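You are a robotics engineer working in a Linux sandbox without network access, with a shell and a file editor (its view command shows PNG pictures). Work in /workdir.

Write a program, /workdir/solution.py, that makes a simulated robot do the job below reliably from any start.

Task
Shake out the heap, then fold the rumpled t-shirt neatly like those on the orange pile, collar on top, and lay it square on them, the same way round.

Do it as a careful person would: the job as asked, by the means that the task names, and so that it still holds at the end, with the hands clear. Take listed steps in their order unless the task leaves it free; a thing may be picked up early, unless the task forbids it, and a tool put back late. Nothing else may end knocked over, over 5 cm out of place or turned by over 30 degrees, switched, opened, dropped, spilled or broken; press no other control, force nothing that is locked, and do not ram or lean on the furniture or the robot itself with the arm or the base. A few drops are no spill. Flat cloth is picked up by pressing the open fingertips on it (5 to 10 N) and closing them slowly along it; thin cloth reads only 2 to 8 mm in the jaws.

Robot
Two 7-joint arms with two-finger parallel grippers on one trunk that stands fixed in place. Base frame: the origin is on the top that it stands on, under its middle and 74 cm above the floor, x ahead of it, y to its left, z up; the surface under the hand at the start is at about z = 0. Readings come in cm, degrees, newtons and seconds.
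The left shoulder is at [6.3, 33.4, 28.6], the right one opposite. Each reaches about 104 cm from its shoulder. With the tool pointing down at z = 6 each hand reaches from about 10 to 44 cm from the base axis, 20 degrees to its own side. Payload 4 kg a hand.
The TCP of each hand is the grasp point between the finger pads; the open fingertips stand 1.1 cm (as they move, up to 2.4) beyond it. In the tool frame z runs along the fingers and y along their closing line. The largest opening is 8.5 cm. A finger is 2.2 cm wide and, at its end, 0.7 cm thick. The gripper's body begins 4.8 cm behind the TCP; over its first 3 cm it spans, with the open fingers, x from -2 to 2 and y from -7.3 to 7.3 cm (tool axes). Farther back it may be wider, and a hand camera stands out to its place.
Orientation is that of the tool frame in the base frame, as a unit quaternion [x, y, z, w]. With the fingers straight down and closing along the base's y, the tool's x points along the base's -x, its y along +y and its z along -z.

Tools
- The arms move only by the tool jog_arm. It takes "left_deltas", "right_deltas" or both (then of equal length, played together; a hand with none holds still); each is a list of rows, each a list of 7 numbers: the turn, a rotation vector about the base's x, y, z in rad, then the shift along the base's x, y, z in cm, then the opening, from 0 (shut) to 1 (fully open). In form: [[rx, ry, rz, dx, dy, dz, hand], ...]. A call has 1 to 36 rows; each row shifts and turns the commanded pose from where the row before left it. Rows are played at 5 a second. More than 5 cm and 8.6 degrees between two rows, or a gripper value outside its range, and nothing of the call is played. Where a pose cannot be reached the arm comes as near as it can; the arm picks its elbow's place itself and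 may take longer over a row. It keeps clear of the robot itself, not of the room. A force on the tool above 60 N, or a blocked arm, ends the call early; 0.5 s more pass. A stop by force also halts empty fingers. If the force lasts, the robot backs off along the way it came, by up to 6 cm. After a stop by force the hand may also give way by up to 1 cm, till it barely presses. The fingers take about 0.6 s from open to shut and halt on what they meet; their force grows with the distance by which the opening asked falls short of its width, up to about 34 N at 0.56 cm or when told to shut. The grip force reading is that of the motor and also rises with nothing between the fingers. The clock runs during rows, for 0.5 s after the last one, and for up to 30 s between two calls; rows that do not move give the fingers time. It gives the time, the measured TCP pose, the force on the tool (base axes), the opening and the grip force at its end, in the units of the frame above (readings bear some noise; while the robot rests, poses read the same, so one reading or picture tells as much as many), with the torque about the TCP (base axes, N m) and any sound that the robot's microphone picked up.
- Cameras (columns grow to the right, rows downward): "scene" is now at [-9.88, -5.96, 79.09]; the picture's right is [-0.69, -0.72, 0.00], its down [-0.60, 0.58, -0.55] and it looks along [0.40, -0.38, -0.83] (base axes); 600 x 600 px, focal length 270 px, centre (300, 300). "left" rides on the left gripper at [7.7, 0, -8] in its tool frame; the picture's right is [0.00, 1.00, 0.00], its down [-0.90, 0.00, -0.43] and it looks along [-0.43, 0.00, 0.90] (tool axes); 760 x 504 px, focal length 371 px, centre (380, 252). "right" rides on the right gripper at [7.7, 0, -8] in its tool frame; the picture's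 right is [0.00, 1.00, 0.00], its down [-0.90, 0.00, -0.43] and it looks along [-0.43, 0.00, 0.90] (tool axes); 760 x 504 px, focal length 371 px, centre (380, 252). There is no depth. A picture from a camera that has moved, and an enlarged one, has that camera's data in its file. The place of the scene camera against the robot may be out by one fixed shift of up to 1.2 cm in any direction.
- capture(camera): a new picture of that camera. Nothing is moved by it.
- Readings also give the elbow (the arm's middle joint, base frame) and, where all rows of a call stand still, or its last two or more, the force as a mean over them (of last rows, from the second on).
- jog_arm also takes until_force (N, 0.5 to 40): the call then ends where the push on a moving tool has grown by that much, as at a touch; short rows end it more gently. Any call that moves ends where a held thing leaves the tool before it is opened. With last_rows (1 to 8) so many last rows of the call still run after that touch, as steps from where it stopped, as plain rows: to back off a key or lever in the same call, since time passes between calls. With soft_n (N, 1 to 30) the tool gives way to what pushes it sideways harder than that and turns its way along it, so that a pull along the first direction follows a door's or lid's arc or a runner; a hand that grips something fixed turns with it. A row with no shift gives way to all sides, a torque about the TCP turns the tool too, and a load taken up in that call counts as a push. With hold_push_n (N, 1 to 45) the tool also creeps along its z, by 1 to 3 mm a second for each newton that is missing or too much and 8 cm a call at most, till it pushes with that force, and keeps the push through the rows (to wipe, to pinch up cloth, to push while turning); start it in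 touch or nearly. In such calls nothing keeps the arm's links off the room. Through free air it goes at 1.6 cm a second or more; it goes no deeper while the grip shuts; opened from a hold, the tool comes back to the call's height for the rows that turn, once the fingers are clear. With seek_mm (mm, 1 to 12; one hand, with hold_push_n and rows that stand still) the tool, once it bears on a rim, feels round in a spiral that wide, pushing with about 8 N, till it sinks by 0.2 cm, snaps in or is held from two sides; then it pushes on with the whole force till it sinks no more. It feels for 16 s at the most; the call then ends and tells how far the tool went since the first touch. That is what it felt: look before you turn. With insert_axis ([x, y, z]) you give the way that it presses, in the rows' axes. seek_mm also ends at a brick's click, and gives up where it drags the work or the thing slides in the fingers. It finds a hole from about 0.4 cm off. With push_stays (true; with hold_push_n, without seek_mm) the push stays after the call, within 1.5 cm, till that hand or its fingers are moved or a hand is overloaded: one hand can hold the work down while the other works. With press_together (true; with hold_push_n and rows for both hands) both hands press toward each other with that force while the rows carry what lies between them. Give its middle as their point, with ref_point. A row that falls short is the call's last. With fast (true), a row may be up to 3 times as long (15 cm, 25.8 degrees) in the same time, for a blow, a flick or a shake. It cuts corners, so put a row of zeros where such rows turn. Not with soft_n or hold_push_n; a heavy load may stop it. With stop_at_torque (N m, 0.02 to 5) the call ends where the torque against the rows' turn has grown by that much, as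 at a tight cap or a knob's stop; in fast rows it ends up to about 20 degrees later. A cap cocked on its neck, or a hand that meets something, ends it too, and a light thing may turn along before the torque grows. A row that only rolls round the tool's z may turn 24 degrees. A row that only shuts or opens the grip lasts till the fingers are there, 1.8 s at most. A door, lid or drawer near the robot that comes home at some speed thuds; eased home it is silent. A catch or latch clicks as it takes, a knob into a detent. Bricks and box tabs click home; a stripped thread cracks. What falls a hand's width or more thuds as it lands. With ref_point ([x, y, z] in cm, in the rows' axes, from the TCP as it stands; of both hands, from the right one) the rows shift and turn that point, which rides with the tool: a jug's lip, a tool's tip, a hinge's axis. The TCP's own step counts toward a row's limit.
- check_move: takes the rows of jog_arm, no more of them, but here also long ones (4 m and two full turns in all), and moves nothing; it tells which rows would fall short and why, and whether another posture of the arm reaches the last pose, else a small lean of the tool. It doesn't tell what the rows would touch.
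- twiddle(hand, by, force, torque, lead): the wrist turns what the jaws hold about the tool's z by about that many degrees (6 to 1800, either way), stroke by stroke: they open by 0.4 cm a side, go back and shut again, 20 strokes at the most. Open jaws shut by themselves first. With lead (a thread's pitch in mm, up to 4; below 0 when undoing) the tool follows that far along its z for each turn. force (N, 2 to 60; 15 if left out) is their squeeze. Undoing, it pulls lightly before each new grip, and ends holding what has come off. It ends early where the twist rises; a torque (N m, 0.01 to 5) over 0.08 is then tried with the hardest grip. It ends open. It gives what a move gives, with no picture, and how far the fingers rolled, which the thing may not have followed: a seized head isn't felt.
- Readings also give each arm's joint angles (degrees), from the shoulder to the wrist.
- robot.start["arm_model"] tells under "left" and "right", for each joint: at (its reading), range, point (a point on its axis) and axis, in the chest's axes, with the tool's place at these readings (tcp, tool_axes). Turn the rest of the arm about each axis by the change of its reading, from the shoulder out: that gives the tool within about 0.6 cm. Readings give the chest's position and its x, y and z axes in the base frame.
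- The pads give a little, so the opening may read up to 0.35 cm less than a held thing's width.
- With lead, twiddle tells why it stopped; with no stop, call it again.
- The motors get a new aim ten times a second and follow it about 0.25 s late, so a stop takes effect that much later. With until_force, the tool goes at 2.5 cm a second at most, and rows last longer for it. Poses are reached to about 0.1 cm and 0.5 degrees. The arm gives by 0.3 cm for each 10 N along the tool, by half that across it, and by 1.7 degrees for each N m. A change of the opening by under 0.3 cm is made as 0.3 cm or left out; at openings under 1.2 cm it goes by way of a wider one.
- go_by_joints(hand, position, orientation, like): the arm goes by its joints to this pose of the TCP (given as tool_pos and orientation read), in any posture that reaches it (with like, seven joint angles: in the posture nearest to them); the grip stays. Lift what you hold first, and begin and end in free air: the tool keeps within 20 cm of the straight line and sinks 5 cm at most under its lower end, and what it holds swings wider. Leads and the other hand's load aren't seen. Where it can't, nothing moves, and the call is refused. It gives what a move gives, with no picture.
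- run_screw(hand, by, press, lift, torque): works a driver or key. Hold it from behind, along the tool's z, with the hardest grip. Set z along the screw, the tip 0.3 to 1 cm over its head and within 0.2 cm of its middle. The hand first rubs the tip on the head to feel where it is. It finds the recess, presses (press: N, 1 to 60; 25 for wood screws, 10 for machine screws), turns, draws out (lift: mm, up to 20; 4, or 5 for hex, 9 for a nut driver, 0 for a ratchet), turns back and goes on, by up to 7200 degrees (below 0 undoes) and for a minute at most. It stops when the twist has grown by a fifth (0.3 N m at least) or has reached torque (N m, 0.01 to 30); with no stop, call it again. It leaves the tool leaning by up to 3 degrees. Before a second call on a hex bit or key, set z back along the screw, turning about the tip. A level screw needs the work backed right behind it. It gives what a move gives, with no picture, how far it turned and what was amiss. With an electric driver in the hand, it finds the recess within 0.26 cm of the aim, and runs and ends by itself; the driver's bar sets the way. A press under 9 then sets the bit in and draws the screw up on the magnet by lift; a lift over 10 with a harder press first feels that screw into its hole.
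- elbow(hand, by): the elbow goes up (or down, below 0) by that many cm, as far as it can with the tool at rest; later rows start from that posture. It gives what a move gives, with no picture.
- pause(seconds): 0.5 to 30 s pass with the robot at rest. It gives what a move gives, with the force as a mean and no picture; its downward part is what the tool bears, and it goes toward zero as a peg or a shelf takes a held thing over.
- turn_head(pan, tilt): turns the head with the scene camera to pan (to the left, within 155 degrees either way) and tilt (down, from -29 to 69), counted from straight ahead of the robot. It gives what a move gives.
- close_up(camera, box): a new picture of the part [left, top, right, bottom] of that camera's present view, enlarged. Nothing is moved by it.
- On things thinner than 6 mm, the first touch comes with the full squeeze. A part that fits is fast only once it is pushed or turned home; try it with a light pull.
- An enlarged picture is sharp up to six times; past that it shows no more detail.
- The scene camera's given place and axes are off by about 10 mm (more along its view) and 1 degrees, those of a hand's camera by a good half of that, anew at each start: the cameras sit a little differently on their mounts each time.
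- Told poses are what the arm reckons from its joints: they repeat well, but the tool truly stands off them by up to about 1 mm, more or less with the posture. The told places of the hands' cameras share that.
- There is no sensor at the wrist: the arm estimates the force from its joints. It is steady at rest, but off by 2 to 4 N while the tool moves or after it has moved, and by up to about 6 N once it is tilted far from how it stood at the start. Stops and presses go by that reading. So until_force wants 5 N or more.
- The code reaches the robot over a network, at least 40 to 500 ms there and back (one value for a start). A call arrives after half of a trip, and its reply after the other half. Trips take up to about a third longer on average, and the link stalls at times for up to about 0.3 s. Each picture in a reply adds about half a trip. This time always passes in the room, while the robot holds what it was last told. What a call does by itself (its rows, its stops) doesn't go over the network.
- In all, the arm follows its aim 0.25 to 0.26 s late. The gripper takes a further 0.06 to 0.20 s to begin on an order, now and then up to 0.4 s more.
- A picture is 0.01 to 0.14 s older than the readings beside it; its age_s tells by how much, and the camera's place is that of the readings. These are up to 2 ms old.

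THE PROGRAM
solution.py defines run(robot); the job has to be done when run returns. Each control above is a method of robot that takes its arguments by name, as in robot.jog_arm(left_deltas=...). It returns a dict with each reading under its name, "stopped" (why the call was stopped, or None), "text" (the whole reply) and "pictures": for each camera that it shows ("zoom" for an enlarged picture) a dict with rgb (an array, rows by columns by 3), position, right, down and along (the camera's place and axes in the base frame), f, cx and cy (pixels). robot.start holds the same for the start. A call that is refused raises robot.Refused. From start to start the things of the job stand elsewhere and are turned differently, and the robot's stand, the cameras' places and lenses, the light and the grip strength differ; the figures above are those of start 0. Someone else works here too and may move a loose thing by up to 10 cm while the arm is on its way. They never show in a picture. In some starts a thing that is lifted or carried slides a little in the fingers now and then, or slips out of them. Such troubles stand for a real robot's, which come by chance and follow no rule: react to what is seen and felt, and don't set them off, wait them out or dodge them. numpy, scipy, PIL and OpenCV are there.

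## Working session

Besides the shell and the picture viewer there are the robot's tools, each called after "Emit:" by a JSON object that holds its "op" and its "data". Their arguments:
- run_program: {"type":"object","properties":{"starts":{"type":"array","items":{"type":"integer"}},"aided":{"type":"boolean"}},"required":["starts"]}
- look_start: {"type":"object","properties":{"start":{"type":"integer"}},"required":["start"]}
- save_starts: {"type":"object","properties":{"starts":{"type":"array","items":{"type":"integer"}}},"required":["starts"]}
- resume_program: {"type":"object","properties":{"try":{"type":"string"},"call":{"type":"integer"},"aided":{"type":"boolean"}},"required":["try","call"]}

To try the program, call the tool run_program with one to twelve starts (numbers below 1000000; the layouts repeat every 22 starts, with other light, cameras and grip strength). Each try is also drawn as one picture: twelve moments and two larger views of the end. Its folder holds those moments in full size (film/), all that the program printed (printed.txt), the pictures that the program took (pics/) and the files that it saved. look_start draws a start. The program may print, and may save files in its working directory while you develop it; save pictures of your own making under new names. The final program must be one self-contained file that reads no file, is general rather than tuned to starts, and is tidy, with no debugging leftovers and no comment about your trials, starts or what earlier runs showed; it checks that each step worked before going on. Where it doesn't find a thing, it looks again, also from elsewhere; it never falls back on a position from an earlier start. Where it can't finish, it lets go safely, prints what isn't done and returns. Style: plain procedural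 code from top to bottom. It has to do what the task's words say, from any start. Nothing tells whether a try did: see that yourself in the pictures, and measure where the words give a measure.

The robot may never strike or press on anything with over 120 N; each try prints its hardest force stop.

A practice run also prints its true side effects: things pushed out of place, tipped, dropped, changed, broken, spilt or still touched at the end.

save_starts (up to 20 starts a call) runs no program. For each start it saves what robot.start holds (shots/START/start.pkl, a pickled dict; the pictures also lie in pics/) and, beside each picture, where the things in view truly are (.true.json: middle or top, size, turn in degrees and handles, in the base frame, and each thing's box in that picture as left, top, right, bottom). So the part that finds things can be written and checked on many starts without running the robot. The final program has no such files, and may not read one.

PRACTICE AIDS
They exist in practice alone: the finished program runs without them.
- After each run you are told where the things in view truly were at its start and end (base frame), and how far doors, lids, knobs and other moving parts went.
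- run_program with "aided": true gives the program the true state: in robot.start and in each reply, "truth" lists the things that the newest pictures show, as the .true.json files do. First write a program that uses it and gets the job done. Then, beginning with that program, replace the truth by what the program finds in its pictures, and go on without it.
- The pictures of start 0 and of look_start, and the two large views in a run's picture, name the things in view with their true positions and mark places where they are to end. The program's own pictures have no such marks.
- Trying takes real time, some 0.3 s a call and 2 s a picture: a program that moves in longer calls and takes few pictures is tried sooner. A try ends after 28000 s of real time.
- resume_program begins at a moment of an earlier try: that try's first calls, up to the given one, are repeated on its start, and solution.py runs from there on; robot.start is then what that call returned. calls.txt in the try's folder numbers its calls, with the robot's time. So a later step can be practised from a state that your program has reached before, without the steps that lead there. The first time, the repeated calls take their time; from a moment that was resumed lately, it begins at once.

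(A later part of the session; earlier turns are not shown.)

```bash
cd /workdir; cat src/60_table.py src/70_grips.py
```

```text
# ---------------------------------------------------------------- the pile and the free table

def common_view(pics, middle, size, z):
    """The plan view in which cloth is only what every picture that sees the place shows as cloth."""
    views = [plan_view(pic, middle, size, z) for pic in pics]
    seen = np.sum([view.seen for view in views], 0)
    cloth = np.sum([view.cloth for view in views], 0)
    back, end = wall_distances(views[0].xy)
    on_table = (back > 0) & (end > 0) & (back < TABLE_WIDTH + 5)
    return SimpleNamespace(xy=views[0].xy, seen=seen > 0, cloth=on_table & (cloth > 0.8 * seen))


def solid(mask):
    return np.any(blobs(mask) + [mask], 0)


def printed(view, blob):
    """The white print within a patch of cloth."""
    inner = cv2.erode(blob.astype(np.uint8), disc(1.0)) > 0
    return inner & view.seen & (redness(view.rgb) < 0.3) & (view.rgb.mean(2) > np.median(view.rgb[blob].mean(1)))


def box_of(view, blob):
    """The frame (x along the longer sides) and the size of the box round a patch, and how well it fills it."""
    blob = cv2.morphologyEx(blob.astype(np.uint8), cv2.MORPH_OPEN, disc(1.0)) > 0
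    middle, size, turn = cv2.minAreaRect(view.xy[blob].astype(np.float32))
    frame = np.array([*middle, turn + 90 * (size[1] > size[0])])
    return frame, np.array(sorted(size)[::-1]), blob.sum() * PIXEL ** 2 / np.prod(size)


def table_room(xy):
    """How far points are from the table's edges, from what stands on it and from what that hides of it."""
    xy, eye = np.asarray(xy)[..., :2], known.scene["position"]
    back, end = wall_distances(xy)
    rooms = [back, end, TABLE_WIDTH - back, known.room[2] + 32 - end, xy[..., 0] + 2, pile_distance(xy)]
    for post in [known.chest, *known.shoulder.values()]:
        shadow = (post[:2] - eye[:2]) * post[2] / (eye[2] - post[2])
        along = np.clip((xy - post[:2]) @ shadow / (shadow @ shadow), 0, 1)
        rooms.append(length(xy - post[:2] - along[..., None] * shadow) - 5.5)
    return np.minimum.reduce(rooms)


def map_reach():
    """For each hand, the most room that it can have with its fingertips at each point of a grid over the table."""
    grid = np.stack(np.meshgrid(np.arange(-20, 92, 4.0), np.arange(-88, 92, 4.0), np.arange(0, 80, 20.0),
                                indexing="ij"), -1)
    back, end = wall_distances(grid)
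    known.reach = {}
    for hand in HANDS:
        near = (np.minimum(back, end) > -3) & (back < TABLE_WIDTH + 15) & (length(grid - known.shoulder[hand]) < 95)
        points = grid[near]
        heading = angle(points - known.shoulder[hand])
        best = np.full(len(points), -6.0)
        for tilt, way in [(0, 0)] + [(t, w) for t in (25, 50, 75) for w in (0, -50, 50, -100, 100, 180)]:
            for roll in (0, -70, 70, -140, 140):
                rows = np.flatnonzero((best < 4 - 0.025 * tilt) & (tilt < 30 + 1.5 * points[:, 2]))
                poses = np.c_[points[rows], heading[rows] + roll, tilt * unit(heading[rows] + way), 0 * rows]
                poses[:, :3] = hand_point(poses)
                best[rows] = np.maximum(best[rows], np.minimum(clearance(hand, poses), 4.5) - 0.025 * tilt)
        known.reach[hand] = np.full(grid.shape[:3], -6.0)
        known.reach[hand][near] = best


def reach_cost(hand, points):
    cells = (np.asarray(points) - [-20, -88, 0]) / [4, 4, 20]
    return strain(map_coordinates(known.reach[hand], np.moveaxis(cells, -1, 0), order=1, mode="nearest") - 0.5)


def pair_cost(left, right):
    """The cost of the two hands running through these points: for their reach, and for coming near each other."""
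    part = np.array([1.0, 0.75, 0.5])[:, None]
    arms = [known.shoulder[h][:2] + part * (p[..., None, :2] - known.shoulder[h][:2]) for h, p in zip(HANDS, (left, right))]
    gap = length(arms[0][..., :, None, :] - arms[1][..., None, :, :]).min((-1, -2))
    crossing = 0.15 * np.maximum(20 - gap, 0) ** 2 + 0.2 * np.maximum(right[..., 1] - left[..., 1] + 2, 0) ** 2
    return reach_cost("left", left).max(-1) + reach_cost("right", right).max(-1) + crossing.max(-1)


def covered(outline):
    """Points a few cm apart that cover the polygon."""
    outline = np.array(outline, float)
    rim = np.vstack([between([a, b], int(length(b - a) / 6) + 1) for a, b in zip(outline, np.roll(outline, -1, 0))])
    return np.vstack([rim] + [rim.mean(0) + part * (rim[::n] - rim.mean(0)) for part, n in ((0.7, 2), (0.35, 4))])


def best_frames(lying, reach, count=1, margin=3.0, apart=5.0):
    """(cost, frame) of the best places for a motion that leaves cloth within the outline; reach gives its own cost."""
    lying = np.asarray(lying, float)
    spots = np.stack(np.meshgrid(np.arange(-20, 90, 2.0), np.arange(-80, 80, 2.0)), -1).reshape(-1, 2)
    spots = spots[table_room(spots) > 4]
    frames = np.c_[np.repeat(spots, 36, 0), np.tile(np.arange(0, 360, 10), len(spots))]
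    frames[:, :2] = placed(-lying.mean(0, keepdims=True), frames)[:, 0]
    room = table_room(placed(lying, frames)).min(1)
    frames = frames[room > min(room.max(), margin) - 9]
    cost = reach(frames)
    kept = np.argsort(cost)[:4000]
    frames, room = frames[kept], table_room(placed(covered(lying), frames[kept]))
    cost = cost[kept] + 0.25 * np.maximum(margin - room.min(1), 0) ** 2 + np.maximum(-room, 0).sum(1)
    cost -= 0.05 * room.min(1)
    middles, best = placed(lying.mean(0, keepdims=True), frames)[:, 0], []
    for _ in range(count):
        k = cost.argmin()
        best.append((cost[k], frames[k]))
        cost[length(middles - middles[k]) + abs(wrap(frames[:, 2] - frames[k, 2])) / 4 < apart] = np.inf
    return best


def resting_poses(hand, beside, spots=()):
    """Poses well clear of the other arm at the poses beside, which hide few of the spots."""
    poses = np.array([[*at(known.shoulder[hand][:2] + out * unit(heading), z), heading + roll, *(tilt * unit(heading)),
                       PINCH_OPENING]
                      for out, z, tilt in ((30, 22, 0), (40, 22, 0), (34, 36, 0), (52, 45, 45), (24, 42, 0), (50, 72, 75))
                      for heading in range(-100, 101, 10) for roll in (-80, 0, 80)])
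    room = np.min([clearance(hand, poses, other) for other in arm_shape(OTHER[hand], beside)[0]], 0)
    cost = strain(room - 1) + 0.15 * duration(np.stack([0 * poses + known.pose[hand], poses], 1))
    cost += 0.1 * np.maximum(20 - SIGNS[hand] * poses[:, 1], 0)
    if len(spots):
        balls = arm_shape(hand, poses)[0] - known.scene["position"]
        along = balls @ normed(spots - known.scene["position"]).T
        cost += 120 * (length(balls)[..., None] ** 2 - along ** 2 < (RADII[:, None] + 1) ** 2).any(1).mean(1)
    return best_poses(poses, cost)


def make_way(hand, path):
    """Take the other hand, if it is free, out of the way of this hand's path."""
    other, path = OTHER[hand], np.vstack([path[0], between(path, 2)])
    beside = clearance(hand, path, present_shape(other))
    if known.pose[other][6] and (beside < np.minimum(clearance(hand, path), 6)).any():
        travel(*({other: pose} for pose in resting_poses(other, np.vstack([known.pose[hand], path]))))


def look_down(target, size, z, hands=HANDS, distance=42):
    """A plan view round the target from whichever of the free hands can look down on it best."""
    target = at(target, z)
    hand = min(hands, key=lambda h: reach_cost(h, target[None] + 30 * UP)[0] + 0.05 * length(target - known.pose[h][:3]))
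    other, asides = OTHER[hand], [{}]
    if other in hands and length(known.pose[other][:2] - target[:2]) < 0.5 * size + 10:
        above = [[*at(target, 30), angle(target - known.shoulder[hand]), 0, 0, FULL_OPENING]]
        asides = [{other: pose} for pose in resting_poses(other, above)[:3]] + asides
    travel(*({**aside, hand: pose} for aside in asides for pose in viewing_poses(hand, target, distance, aside)[:5 - len(asides)]))
    return plan_view(take_picture(hand), target, size, z)


def stand_back(middle, radius):
    """Take both arms out of the scene camera's sight of the table round the middle."""
    spots = at(middle[:2] + covered(radius * unit(np.arange(0, 360, 45))), 0)
    spots = spots[table_room(spots) > 0]
    rights = resting_poses("right", [[36, 55, 22, 35, 0, 0, 0]], spots)
    lefts = resting_poses("left", rights[0], spots)
    travel(*({"left": left, "right": right} for left, right in zip(lefts, rights)))


def watch(middle, size, z):
    """A plan view round the middle from the scene camera, with both arms out of its sight."""
    stand_back(middle, 0.4 * size)
    return plan_view(scene_picture(at(middle[:2] + 0.5 * size * unit(np.arange(0, 360, 30)), z)), middle, size, z)


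def print_height(pics, middle):
    """The height at which the pictures agree best on what lies round the middle."""
    heights, agreement = np.arange(0.6, 10, 0.2), []
    for z in heights:
        views = [plan_view(pic, middle, 14, z) for pic in pics]
        greys = [redness(view.rgb).ravel() for view in views if view.seen.mean() > 0.9]
        agreement.append(np.corrcoef(greys).mean() if len(greys) > 1 else 0)
    return heights[np.argmax(agreement)]


def measure_pile(view, heap):
    """Note the pile's frame (x toward its collar) and size from a plan view at the height of its top."""
    own = length(view.xy - view.xy.mean((0, 1))) < length(view.xy - heap) + 4
    found = blobs(cv2.morphologyEx(solid(view.cloth & own).astype(np.uint8), cv2.MORPH_OPEN, disc(3)), 250)
    if not found or not printed(view, found[0]).any():
        raise Failed("the pile was not seen")
    known.pile, known.pile_size, _ = box_of(view, found[0])
    if within(view.xy[printed(view, found[0])], known.pile)[:, 0].mean() > 0:
        known.pile[2] += 180
    known.pile_face = face(view.pic, known.pile, 18, view.z)
    log('pile',known.pile,known.pile_size); dbg(view,'pile',found[0])


def face(pic, frame, size, z):
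    """How orange the picture is on a square round the frame's origin, in the frame's axes."""
    grid = square((0, 0), size)
    return cv2.GaussianBlur(sample(redness(pic["rgb"]), project(pic, at(placed(grid, frame), z))), (0, 0), 0.4 / PIXEL)


def find_face(pic, z):
    """(likeness, frame) of the folded shirt near the pile's place that looks most like the pile's top one."""
    matches = []
    for turn in range(-30, 31):
        frame = known.pile + [0, 0, turn]
        likeness = cv2.matchTemplate(face(pic, frame, 42, z), known.pile_face, cv2.TM_CCOEFF_NORMED)
        _, best, _, cell = cv2.minMaxLoc(likeness)
        matches.append((best, np.array([*placed([PIXEL * np.array(cell) - 12], frame)[0], frame[2]])))
    return max(matches, key=lambda match: match[0])


def find_pile_and_heap(pics):
    """Tell the pile from the heap, measure the pile from above, and give the heap's middle."""
    view = common_view(pics, (30, 0), 170, 3.0)
    cores = blobs(cv2.morphologyEx(solid(view.cloth).astype(np.uint8), cv2.MORPH_OPEN, disc(4)), 120)
    if len(cores) < 2:
        raise Failed("the pile and the heap were not both seen")
    cores = sorted(cores[:2], key=lambda blob: -box_of(view, blob)[2] * blob.sum() ** 0.25)
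    pile, heap = (view.xy[blob].mean(0) for blob in cores)
    close = look_down(pile, 44, 4.0).pic
    known.pile_top = print_height([close] + pics, pile)
    measure_pile(plan_view(close, pile, 44, known.pile_top), heap)
    return heap


# ---------------------------------------------------------------- gripping and carrying cloth

INSET = 3.3  # cm from the cloth's edge to where the fingers meet in a pinch
CARRY = 6  # the number of points from a pinch to where the cloth hangs


def holds(hand):
    return known.pose[hand][6] == 0 and known.reading[hand + "_width"] > 0.1


def approach(paths, poses):
    """Bring the hands over the poses, with their elbows ready for the paths."""
    above = {}
    for hand, pose in poses.items():
        shifts = at(np.vstack([[0, 0], 4 * unit(np.arange(0, 360, 45))]), 8)
        options = changed(np.tile(pose, (len(shifts), 1)), shifts)
        beside = other_shape(hand, {**poses, **above}) if len(poses) == 2 else None
        above[hand] = options[np.argmin(strain(clearance(hand, options, beside)) + 0.3 * length(shifts[:, :2]))]
        if len(poses) == 1:
            make_way(hand, np.vstack([above[hand], paths[hand]]))
    travel(above)
    ready_elbows(paths)


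def release(hands, onward=(0, 0)):
    """Open the fingers, brush the held bit of cloth on by that much (for all hands or each), and take them out of it."""
    options = []
    for part, rise in ((1, 0.3), (1, 3), (0.5, 0.3), (0.5, 3), (0, 0.3), (0, 3)) if hands else ():
        paths = {}
        for hand, brush in zip(hands, np.broadcast_to(onward, (len(hands), 2))):
            _, across, along = tool_turn(known.pose[hand]).as_matrix()[0].T
            pose = changed(known.pose[hand], abs(across[2]) * PINCH_OPENING / 2 * UP, PINCH_OPENING)
            brushed = changed(pose, part * at(brush, 0))
            paths[hand] = [pose, pose, brushed, changed(brushed, 7 * normed(rise * UP - along))]
        options.append((min(path_clearance(paths), 0.5), paths))
    if options:
        play(max(options, key=lambda option: option[0])[1], 3.5)


def pinch(paths, outward, opening=PINCH_OPENING, thickness=0.1):
    """Press the open fingertips on the cloth at the start of the paths and close them slowly along it.

    The inner finger stays where it is. The outer one, lower by the pressed cloth's thickness, sweeps the cloth in
    to it. If a hand comes up empty, all let go again.
    """
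    tipped = np.r_[0, 0, 0, 0, -np.degrees(thickness / opening) * unit(outward), 0]
    paths = {h: np.vstack([path[0] + tipped, path[1:]]) for h, path in paths.items()}
    for path in paths.values():
        path[0, :3] = hand_point(path[0])[0] + path[0, :3] - hand_point(path[0] - tipped)[0]
    poses = {h: opened(paths[h][0], outward, opening)[0] for h in paths}
    approach(paths, poses)
    play({h: [changed(poses[h], (z + thickness) * UP) for z in (3.5, 0.5)] for h in paths})
    parts = np.r_[0, 0, 0, 0, np.linspace(0, 1, 8), 1, 1]
    play({h: [changed(known.pose[h], k * at(paths[h][0, :2] - poses[h][:2], 0), (1 - k) * opening) for k in parts]
          for h in paths}, hold_push_n=8)
    log('PINCH',[known.reading[h+'_width'] for h in paths])
    if not all(holds(hand) for hand in paths):
        snap('missed',25)
        release(paths)
        raise Missed("the fingers shut on nothing")


def follow(paths, step=4.8, **options):
    """Play the paths of hands that hold cloth."""
    done = play({h: changed(path, opening=0) for h, path in paths.items()}, step, **options)
    if not all(holds(hand) for hand in paths):
        raise Failed("the shirt slipped from the fingers")
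    if not done and known.reading["stopped"]:
        raise Failed("a hand was held up with the shirt in it")


def settle(hands):
    follow({h: [known.pose[h]] * 4 for h in hands})


def shake(hands, times=1):
    """Shake the hanging shirt with quick strokes down and up."""
    follow({h: [changed(known.pose[h], -drop * UP) for drop in (11, 11, 0, 0) * times] for h in hands}, 14, fast=True)


def stretch(most):
    """Draw the hands apart, step by step, until the cloth between them is taut. Gives the span that it has then."""
    least_pull = 2.0
    while True:
        apart = fingertips("left") - fingertips("right")
        pull = np.subtract(known.reading["right_force"], known.reading["left_force"]) @ normed(apart) / 2
        log('  stretch',round(length(apart),1),round(pull,1))
        if pull > least_pull + 2.5:
            return length(apart) - 3
        least_pull = np.clip(pull, 0, least_pull)
        wider = {h: [changed(known.pose[h], 1.3 * sign * normed(apart))] * 2 for h, sign in SIGNS.items()}
        wider = {h: path[:1] for h, path in wider.items() if path_clearance({h: path}) > 0}
        if length(apart) > most - 1.3 or not wider:
            return length(apart)
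        follow(wider)
        if length(fingertips("left") - fingertips("right")) < length(apart) + 0.5:
            return length(apart)


def plan_carry(starts, ends, outward=None, slack=15, turn=None):
    """(cost, paths) to lift cloth at the starts, carry it to the first of the ends, and go on through the others."""
    here, there = np.array(list(starts.values())), np.array([ends[h][0] for h in starts])
    if turn is None:
        before, after = (wrap(angle(p["left"] - p["right"]) - 90) for p in (starts, {h: ends[h][0] for h in ends}))
        turn = after - before
    spin = Rotation.from_rotvec(np.radians(turn) * UP)
    parts, rises = np.array([0, 0, 0, 0.3, 0.65, 1]), np.array([0, 0.15, 0.55, 0.9, 1, 1])
    offsets = here - here.mean(0), spin.inv().apply(there - there.mean(0))
    points = np.array([here.mean(0) + k * (there - here).mean(0)
                       + Rotation.from_rotvec(np.radians(k[0] * turn) * UP).apply((1 - k) * offsets[0] + k * offsets[1])
                       for k in np.c_[parts, parts, rises]])
    points = {h: np.vstack([points[:, i], ends[h][1:]]) for i, h in enumerate(starts)}
    return plan_strokes(points, outward, slack, np.r_[parts, np.ones(len(next(iter(ends.values()))) - 1)] * turn)


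def carry(paths, step=4.8):
    """Lift the cloth along the first part of the paths. Gives the rest of them."""
    for start, end in ((1, 3), (3, CARRY)):
        follow({h: path[start:end] for h, path in paths.items()}, step)
        ready_elbows({h: path[end - 1:] for h, path in paths.items()})
    return {h: path[CARRY - 1:] for h, path in paths.items()}
```

```bash
cd /workdir; cat src/75_shirt.py src/80_opening.py
```

```text
# ---------------------------------------------------------------- the shirt's shape
# In the shirt's own frame the hem lies along x and the collar toward y.

HALF_OUTLINE = np.array([[17.7, 0], [17.6, 29.6], [21, 27.6], [27, 36.3], [17.3, 43.8], [6, 47.2], [0, 45.8]])
OUTLINE = np.vstack([HALF_OUTLINE, HALF_OUTLINE[-2::-1] * [-1, 1]])
SIDE_CORNERS = HALF_OUTLINE[[0, 3]]  # the hem's corner and the sleeve's tip
SIDE_GRIPS = SIDE_CORNERS + [[-INSET, 2], [-INSET, 0]]
HALF_WIDTH, SHIRT_LENGTH = 10.6, 47.0  # with both sides folded
END_INSET = 2.0  # cm from the folded sides to where the hands hold the shoulders


def area(mask):
    return mask.sum() * PIXEL ** 2


def signed_distance(mask):
    """How far (cm) each pixel lies outside the mask; below 0 inside."""
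    return PIXEL * (distance_transform_edt(~mask) - distance_transform_edt(mask))


SHAPE = signed_distance(cv2.fillPoly(np.zeros((320, 320), np.uint8),
                                     [np.round((OUTLINE + [40, 16]) / PIXEL).astype(np.int32)], 1) > 0)


def off_shirt(points):
    """How far points of the shirt's frame lie outside its outline."""
    return map_coordinates(SHAPE, np.moveaxis((points + [40, 16]) / PIXEL, -1, 0)[::-1], order=1, mode="nearest")


def read(view, image, xy):
    """The values of an image of the plan view's size at the points."""
    return map_coordinates(image.astype(float), np.moveaxis((xy - view.xy[0, 0]) / PIXEL, -1, 0)[::-1], order=1, mode="nearest")


def shirt_view(view):
    """The plan view with the pile taken out of it, and with the shirt's patch and the seen part of its rim."""
    eye = view.pic["position"]
    on_top = eye[:2] + (view.xy - eye[:2]) * (eye[2] - known.pile_top) / (eye[2] - view.z)
    view.seen &= np.minimum(pile_distance(view.xy), pile_distance(on_top)) > 1.2
    cloth = view.cloth & view.seen & (np.minimum(*wall_distances(view.xy)) > -8)
    view.shirt = [*blobs(cv2.morphologyEx(cloth.astype(np.uint8), cv2.MORPH_CLOSE, disc(0.8)), 60), cloth & False][0]
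    view.bare = view.seen & ~view.shirt
    view.rim = view.xy[view.shirt & (signed_distance(view.bare) < 1.5 * PIXEL)]
    return view


def beyond_fold(points, fold):
    """How far points lie beyond a fold, which is [heading, distance from the shirt's middle]."""
    return (points - [0, 25]) @ unit(fold[0]) - fold[1]


def folded_over(points, fold):
    return points - 2 * np.maximum(beyond_fold(points, fold), 0)[..., None] * unit(fold[0])


def off_layers(points, fold):
    """How far points lie outside each of the two layers of the folded shirt."""
    beyond = beyond_fold(points, fold)
    return np.maximum([off_shirt(points), off_shirt(points - 2 * beyond[..., None] * unit(fold[0]))], beyond)


def radii(points, middle):
    """How far the points reach from the middle in each of 72 directions."""
    out = np.zeros(72)
    np.maximum.at(out, np.round(angle(points - middle) / 5).astype(int) % 72, length(points - middle))
    return out


def fit_sheet(view):
    """(misfit in cm, frame, fold) of the once folded shirt that matches the patch best."""
    grid, edge = square((0, 25), 80, 1.0).reshape(-1, 2), between(np.vstack([OUTLINE, OUTLINE[:1]]), 6)
    middle = view.xy[view.shirt].mean(0)
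    turned = np.array([np.roll(radii(view.xy[view.shirt], middle), -k) for k in range(72)])
    guesses = []
    for fold in [(heading, distance) for heading in range(0, 360, 10) for distance in range(0, 22, 3)]:
        body = grid[off_layers(grid, fold).min(0) < 0]
        errors = abs(turned - radii(body, body.mean(0))).mean(1)
        frame = np.array([*middle, 5.0 * errors.argmin()])
        guesses.append((errors.min(), *placed(-body.mean(0, keepdims=True), frame)[0], frame[2], *fold))
    to_bare, to_cloth, rim = signed_distance(view.bare), signed_distance(view.shirt), view.rim[::4]

    def misfit(x):
        model = placed(folded_over(edge, x[3:]), x[:3])
        uncovered = np.clip(read(view, to_cloth, model), 0, np.maximum(2 - 4 * read(view, to_bare, model), 0))
        return np.r_[off_layers(within(rim, x[:3]), x[3:]).min(0) / len(rim) ** 0.5, uncovered / len(edge) ** 0.5]

    best = min((least_squares(misfit, guess[1:], loss="soft_l1", f_scale=0.1, x_scale=[1, 1, 2, 3, 1], max_nfev=20)
                for guess in sorted(guesses)[:14]), key=lambda fit: length(fit.fun))
    return length(best.fun), best.x[:3], best.x[3:]


def outermost(view, guess, way, radius):
    """The point of the shirt's rim near the guess that lies farthest that way; the guess itself where the rim is hidden."""
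    near = view.rim[length(view.rim - guess) < radius]
    return near[np.argmax(near @ way)] if view.seen[length(view.xy - guess) < 2.5].all() and len(near) else guess


def free_sides(view):
    """(grips, outward heading) for each side of the spread shirt whose hem corner and sleeve lie free."""
    misfit, frame, fold = fit_sheet(view)
    log('sheet',round(misfit,2),fold,'area',area(view.shirt))
    dbg(view,'sheet',view.shirt,lines=[placed(folded_over(between(np.vstack([OUTLINE,OUTLINE[:1]]),10),fold),frame)])
    for side in (1, -1) if misfit < 1.4 else ():
        beyond = beyond_fold(SIDE_CORNERS * [side, 1], fold)
        layer = int(beyond.sum() > 0)
        corners, grips = (folded_over(points * [side, 1], fold) for points in (SIDE_CORNERS, SIDE_GRIPS))
        free = (abs(beyond) < 5) | ((off_layers(grips, fold)[1 - layer] > 1.5) & ((beyond > 0) == layer))
        hem, sleeve = placed(corners, frame)
        along = normed(sleeve - hem)
        outward = unit(angle(along) + 90 * side * (2 * layer - 1))
        hem = outermost(view, outermost(view, hem, 0.6 * outward - along, 5) + 2 * along, outward, 1.2)
        edges = np.array([hem, outermost(view, sleeve, outward + 0.3 * along, 5)])
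        if free.all() and pile_distance(edges).min() > 1.5 and view.shirt[length(view.xy - edges[1] + outward) < 2].any():
            yield edges - INSET * outward, angle(outward)


def facing_side(hem, sleeve):
    """1 if the print faces to the right of the line from the hem's corner to the sleeve that the shirt hangs by, else -1."""
    along = normed(SIDE_GRIPS[1] - SIDE_GRIPS[0])
    chest = within(square((0, 33), 28), np.array([*SIDE_GRIPS[0], angle(along)]))
    points = hem + chest[..., :1] * normed(sleeve - hem) - chest[..., 1:] * UP
    view = view_of(scene_picture(points[::110, ::110].reshape(-1, 3)), points)
    closed = solid(cv2.morphologyEx(view.cloth.astype(np.uint8), cv2.MORPH_CLOSE, disc(0.8)) > 0)
    log('front: cloth',area(closed),'seen',area(view.seen),'print',area(printed(view,closed))); keep('front',view.rgb); _pickle.dump((view,hem,sleeve,DEV.shirt),open(f'front_{DEV.n:03d}.pkl','wb'))
    if area(closed) < 250:
        raise Failed("the shirt does not hang open")
    camera_on_right = unit(angle(sleeve - hem) - 90) @ (known.scene["position"] - hem)[:2] > 0
    return 1 if camera_on_right == (area(printed(view, closed)) > 4) else -1


def crease_frame(view, frame, side):
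    """The frame, moved and turned so that the shirt's straight edge lies at x = side * HALF_WIDTH; None if none is seen."""
    for band in (6, 3):
        rim = within(view.rim, frame) - [side * HALF_WIDTH, 0]
        rim = rim[(abs(rim[:, 0]) < band) & (abs(rim[:, 1] - 22.5) < 19)][::3]
        if len(rim) < 20 or np.ptp(rim[:, 1]) < 18:
            return None
        slope, offset = theilslopes(rim[:, 0], rim[:, 1], method="joint")[:2]
        frame = np.array([*placed([[offset, 0]], frame)[0], frame[2] - np.degrees(np.arctan(slope))])
    return frame


def open_side(view, frame, side):
    """The frame of the once folded shirt, and in it the grips at the hem's corner and the sleeve of its open side."""
    log('FRAME z',frame)
    planned, frame = frame, crease_frame(view, frame, side)
    dbg(view,'z',view.shirt,lines=[placed(ONCE_FOLDED*[side,1],planned if frame is None else frame)])
    if frame is None:
        raise Failed("the first fold has no straight edge")
    rim = within(view.rim, frame) * [-side, 1]
    corner = rim[np.argmax(rim @ [0.6, -0.8])]
    hem = rim[np.argmax(rim[:, 0] - 3 * abs(rim[:, 1] - corner[1] - 2))]
    sleeve = rim[np.argmax(rim @ [0.96, 0.28] - 3 * np.maximum(hem[1] + 24 - rim[:, 1], 0))]
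    grips = (np.array([hem, sleeve]) - [INSET, 0]) * [-side, 1]
    shift = [0, grips[0, 1] - SIDE_GRIPS[0, 1]]
    log('! open',within(frame[:2],planned),wrap(frame[2]-planned[2]).round(),hem,sleeve)
    return np.array([*placed([shift], frame)[0], frame[2]]), grips - shift


def reach_along(points, xs):
    """How far the points reach along y at each of the xs."""
    return np.array([points[abs(points[:, 0] - x) < 1.2, 1].max() for x in xs])


def measure_strip(view, frame):
    """The frame of the shirt with both sides folded (its hem at y = 0), its length, and the grips at its shoulders."""
    log('FRAME strip',frame); dbg(view,'strip',view.shirt,lines=[placed(STRIP,frame)])
    edges = [crease_frame(view, frame, side) for side in (1, -1)]
    if any(edge is None for edge in edges):
        raise Failed("the strip has no straight sides")
    ends = np.array([placed([[side * HALF_WIDTH, 0], [side * HALF_WIDTH, 45]], edge) for side, edge in zip((1, -1), edges)])
    frame = np.array([*ends[:, 0].mean(0), angle(ends[:, 1].mean(0) - ends[:, 0].mean(0)) - 90])
    widths, points = length(ends[0] - ends[1]), within(view.xy[view.shirt], frame)
    hem = -np.median(reach_along(points * [1, -1], np.arange(-6, 7, 2)))
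    points, frame[:2] = points - [0, hem], placed([[0, hem]], frame)[0]
    xs = (widths[1] / 2 - END_INSET) * np.array([1, -1])
    size, shoulders = points[:, 1].max(), reach_along(points, xs)
    log('! strip',widths,'out',np.array([points[:,0].max(),points[:,0].min()]),'len',round(size,1),'shoulders',shoulders)
    return frame, size, np.c_[xs, shoulders - INSET]
# ---------------------------------------------------------------- shaking the shirt out
# Spread between a corner of its hem (at +x) and the far sleeve, the shirt lies as a sheet that is folded once.

SHEET = np.array([[29, -1], [15, 21], [19, 27], [10, 33], [-14, 24], [-23, 13], [-28, -1]])
SHEET_GRIPS = np.array([[24.5, 0], [8, 29]])  # at the hem's corner and the sleeve of its free side


def find_shirt():
    """A plan view of the shirt from the scene camera, starting where it was last put."""
    size = 84
    for _ in range(4):
        view = shirt_view(watch(known.shirt, size, 0.5))
        expected, known.shirt = known.shirt, view.xy[view.shirt].mean(0) if view.shirt.any() else known.shirt
        if view.shirt.any() and size == 84 and length(known.shirt - expected) < 14:
            dbg(view,'shirt',view.shirt); log('shirt area',area(view.shirt))
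            return view
        size = 84 if view.shirt.any() else 170
    raise Failed("the shirt was not seen")


def take_heap(heap):
    """Take the top of the heap in the hand that reaches it best, deeper each time that the fingers shut on nothing."""
    hand = min(HANDS, key=lambda h: reach_cost(h, at([heap, heap], [5, 40])).sum() + 0.02 * length(heap - known.shoulder[h][:2]))
    path = plan_strokes({hand: at([heap] * 3, [0, 20, 40])}, 0, 90)[1][hand]
    pose = changed(path[0], opening=4.5)
    approach({hand: changed(path, 5 * UP)}, {hand: changed(pose, 9 * UP)})
    for z in (6.5, 3):
        play({hand: [changed(pose, z * UP), changed(pose, z * UP, 0)]})
        if holds(hand):
            return hand
    pinch({hand: path}, pose[3] + 90)
    return hand


def take_corner(hand, view, corner):
    """Pinch a corner of the shirt."""
    points = view.xy[view.shirt]
    outward = normed(corner - points[length(points - corner) < 5].mean(0))
    pinch(plan_strokes({hand: at([corner - INSET * outward] * 3, [0, 15, 30])}, angle(outward), 30)[1], angle(outward))


def take_far_corner(view, best_hand):
    """Pinch a corner that stands out, far from where the shirt was last held; best_hand does if it can. Gives the hand."""
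    middle, rim = view.xy[view.shirt].mean(0), view.rim
    corners = rim[np.unique(np.argmax(rim @ unit(np.arange(0, 360, 15)).T, 0))]
    grips = at(corners - INSET * normed(corners - middle), 0)
    bluntness = np.array([area(view.shirt & (length(view.xy - corner) < 8)) for corner in corners])
    costs = 0.2 * bluntness - length(corners[:, None] - known.held).min(1) + np.random.default_rng().normal(0, 1, len(corners))
    hand, corner = np.unravel_index(np.argmin([costs + 0.5 * reach_cost(h, grips) + 8 * (h != best_hand) for h in HANDS]),
                                    (2, len(corners)))
    dbg(view,'apex',view.shirt,[corners[corner],*known.held])
    take_corner(HANDS[hand], view, corners[corner])
    return HANDS[hand]


def trail(hand, high, low, tail):
    """Lift the shirt high and shake it, then draw it down and along so that its lowest tip lies on the table."""
    run, now, other = high - low, fingertips(hand), OTHER[hand]
    own = np.array([[0, 0, high], [run / 2, 0, (high + low) / 2], [run, 0, low]])

    def reach(frames):
        points = {hand: placed(own, frames), other: placed([[run - tail, 0, 0]] * 3, frames)}
        return (pair_cost(*(points[h][:, 2:] for h in HANDS)) + reach_cost(hand, points[hand]).max(1)
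                + 0.02 * length(frames[:, :2] - now[:2]))

    frame = best_frames([[-3, -5], [run + 4, -8], [run + 4, 8], [-3, 5]], reach)[0][1]
    own, known.shirt = placed(own, frame), placed([[run / 2, 0]], frame)[0]
    log('trail frame',frame)
    points = np.vstack([between([now, at(now + 0.3 * (own[0] - now), max(now[2], 0.6 * high)), own[0]], 2), own[1:]])
    path = plan_strokes({hand: np.vstack([now, points])}, slack=120)[1][hand]
    make_way(hand, path)
    follow({hand: path[1:2]})
    ready_elbows({hand: path[2:]})
    follow({hand: path[2:5]})
    shake([hand])
    follow({hand: path[5:]})
    return placed([[run - tail, 0]], frame)[0]


def take_tip(hand, tip):
    """Pinch the tip of the tail that trails from the other hand, looking for it anew if that fails."""
    holder = fingertips(OTHER[hand])[:2]
    for tries_left in (2, 1, 0):
        view = shirt_view(look_down(tip, 70, 0.5, [hand], 46 - 4 * tries_left))
        if view.shirt.any():
            points = view.xy[view.shirt]
            tip = points[np.argmax(points @ normed(tip - holder))]
            dbg(view,'tip',view.shirt,[tip,holder]); log('tip',tip)
            try:
                return take_corner(hand, view, tip)
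            except Missed:
                pass
    raise Failed("the shirt's tip was not caught")


def by_hand(pair, first_hand):
    return dict(zip((first_hand, OTHER[first_hand]), pair))


def in_hands(pair, first_hand, frames):
    """Each hand's path of the pair, placed in the frames."""
    return by_hand([placed(points, frames) for points in pair], first_hand)


def rough_cost(pair, first_hand, frames):
    return pair_cost(**in_hands(pair, first_hand, frames))


def spread_points(side, span, drop=35):
    """The left and the right hand's paths that lay down a sheet which hangs from them; it comes to lie toward side * y."""
    way = (drop + 2.5, drop + 4), (drop + 2, drop - 1), (drop / 2 + 2, drop / 2 + 2.5), (1.5, 6), (0, 1)
    return np.array([[[sign * span / 2, side * y, z] for y, z in way] for sign in (1, -1)])


@remembered
def spread_places():
    """(cost, frame, side, hem's hand) of the places for spreading the shirt and taking it by its free side, the best first."""
    places = []
    for side, hand in product((1, -1), HANDS):
        sheet, grips = SHEET * [SIGNS[hand], side], SHEET_GRIPS * [SIGNS[hand], side]
        laying, taking = spread_points(side, 53)[:, [1, 2, 4]], joined(at(grips, 0), at(grips, 15))

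        def taking_costs(frames):
            return [rough_cost(taking, h, frames) + hold_cost(h) for h in HANDS]

        def reach(frames):
            cramped = np.maximum(7 - pile_distance(placed(grips, frames)), 0) ** 2
            return rough_cost(laying, "left", frames) + np.minimum(*taking_costs(frames)) + cramped.sum(-1)

        for cost, frame in best_frames(sheet, reach, 3):
            taker, outward = HANDS[np.argmin(taking_costs(frame))], angle(np.array([SIGNS[hand], side]) * [31, 18])
            cost += pinch_cost(taking, taker, frame, outward, 30) - rough_cost(taking, taker, frame)
            cost += pinch_cost(laying[:, ::-1], "left", frame, 90 - 90 * SIGNS[hand], 90) - rough_cost(laying, "left", frame)
            places.append((cost, frame, side, hand))
    places = sorted(places, key=lambda place: place[0])
    log('places spread',[(round(c),f.round().tolist(),s,h) for c,f,s,h in places[:5]])
    return places[:3]


def spread():
    """Stretch the shirt between the two hands, shake it out and lay it down."""
    starts, plans = {h: fingertips(h) for h in HANDS}, []
    for rough, frame, side, _ in spread_places():
        ends = in_hands(np.hstack([spread_points(side, 39)[:, :1], spread_points(side, 53)]), "left", frame)
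        cost, paths = plan_carry(starts, ends, slack=90)
        plans.append((cost + rough, paths, frame, side))
        log('spread',rough,frame,side,cost)
        if cost < 60:
            break
    _, paths, frame, side = min(plans, key=lambda plan: plan[0])
    known.shirt = placed([[0, 15 * side]], frame)[0]
    ready_elbows(paths)
    paths = carry(paths)
    wider = at(unit(frame[2]), 0) * (stretch(58) - 53) / 2
    paths = {h: changed(paths[h][1:], sign * wider) for h, sign in SIGNS.items()}
    follow({h: [path[0]] * 2 for h, path in paths.items()})
    shake(HANDS, 2)
    snap('hang')
    follow({h: path[1:] for h, path in paths.items()}, 4.0)
    known.held = np.array([fingertips(h)[:2] for h in HANDS])
    release(HANDS, 3 * unit(frame[2] + np.array([0, 180])))


def shake_out(hand):
    """With the shirt in one hand: find its lowest corner for the other hand, and spread it between them."""
    take_tip(OTHER[hand], trail(hand, 60, 26, 31))
    spread()


def loosen(heap):
    """Pick up the heap, shake it and lay it down at length."""
    hand = take_heap(heap)
    trail(hand, 42, 4, 28)
    known.held = fingertips(hand)[None, :2]
    release([hand])


def let_go():
    """Let down what the hands hold, on the free table, and open them."""
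    holding = [h for h in HANDS if holds(h) and fingertips(h)[2] > 9][:1]
    try:
        release([h for h in HANDS if not known.pose[h][6] and h not in holding])
        for hand in holding:
            trail(hand, max(fingertips(hand)[2], 30), 4, 0)
    except Failed as why:
        print(f"Letting go where the hands are: {why}.")
    release([h for h in HANDS if not known.pose[h][6]])
    known.held = None if holding or known.held is None else known.shirt[None]
```

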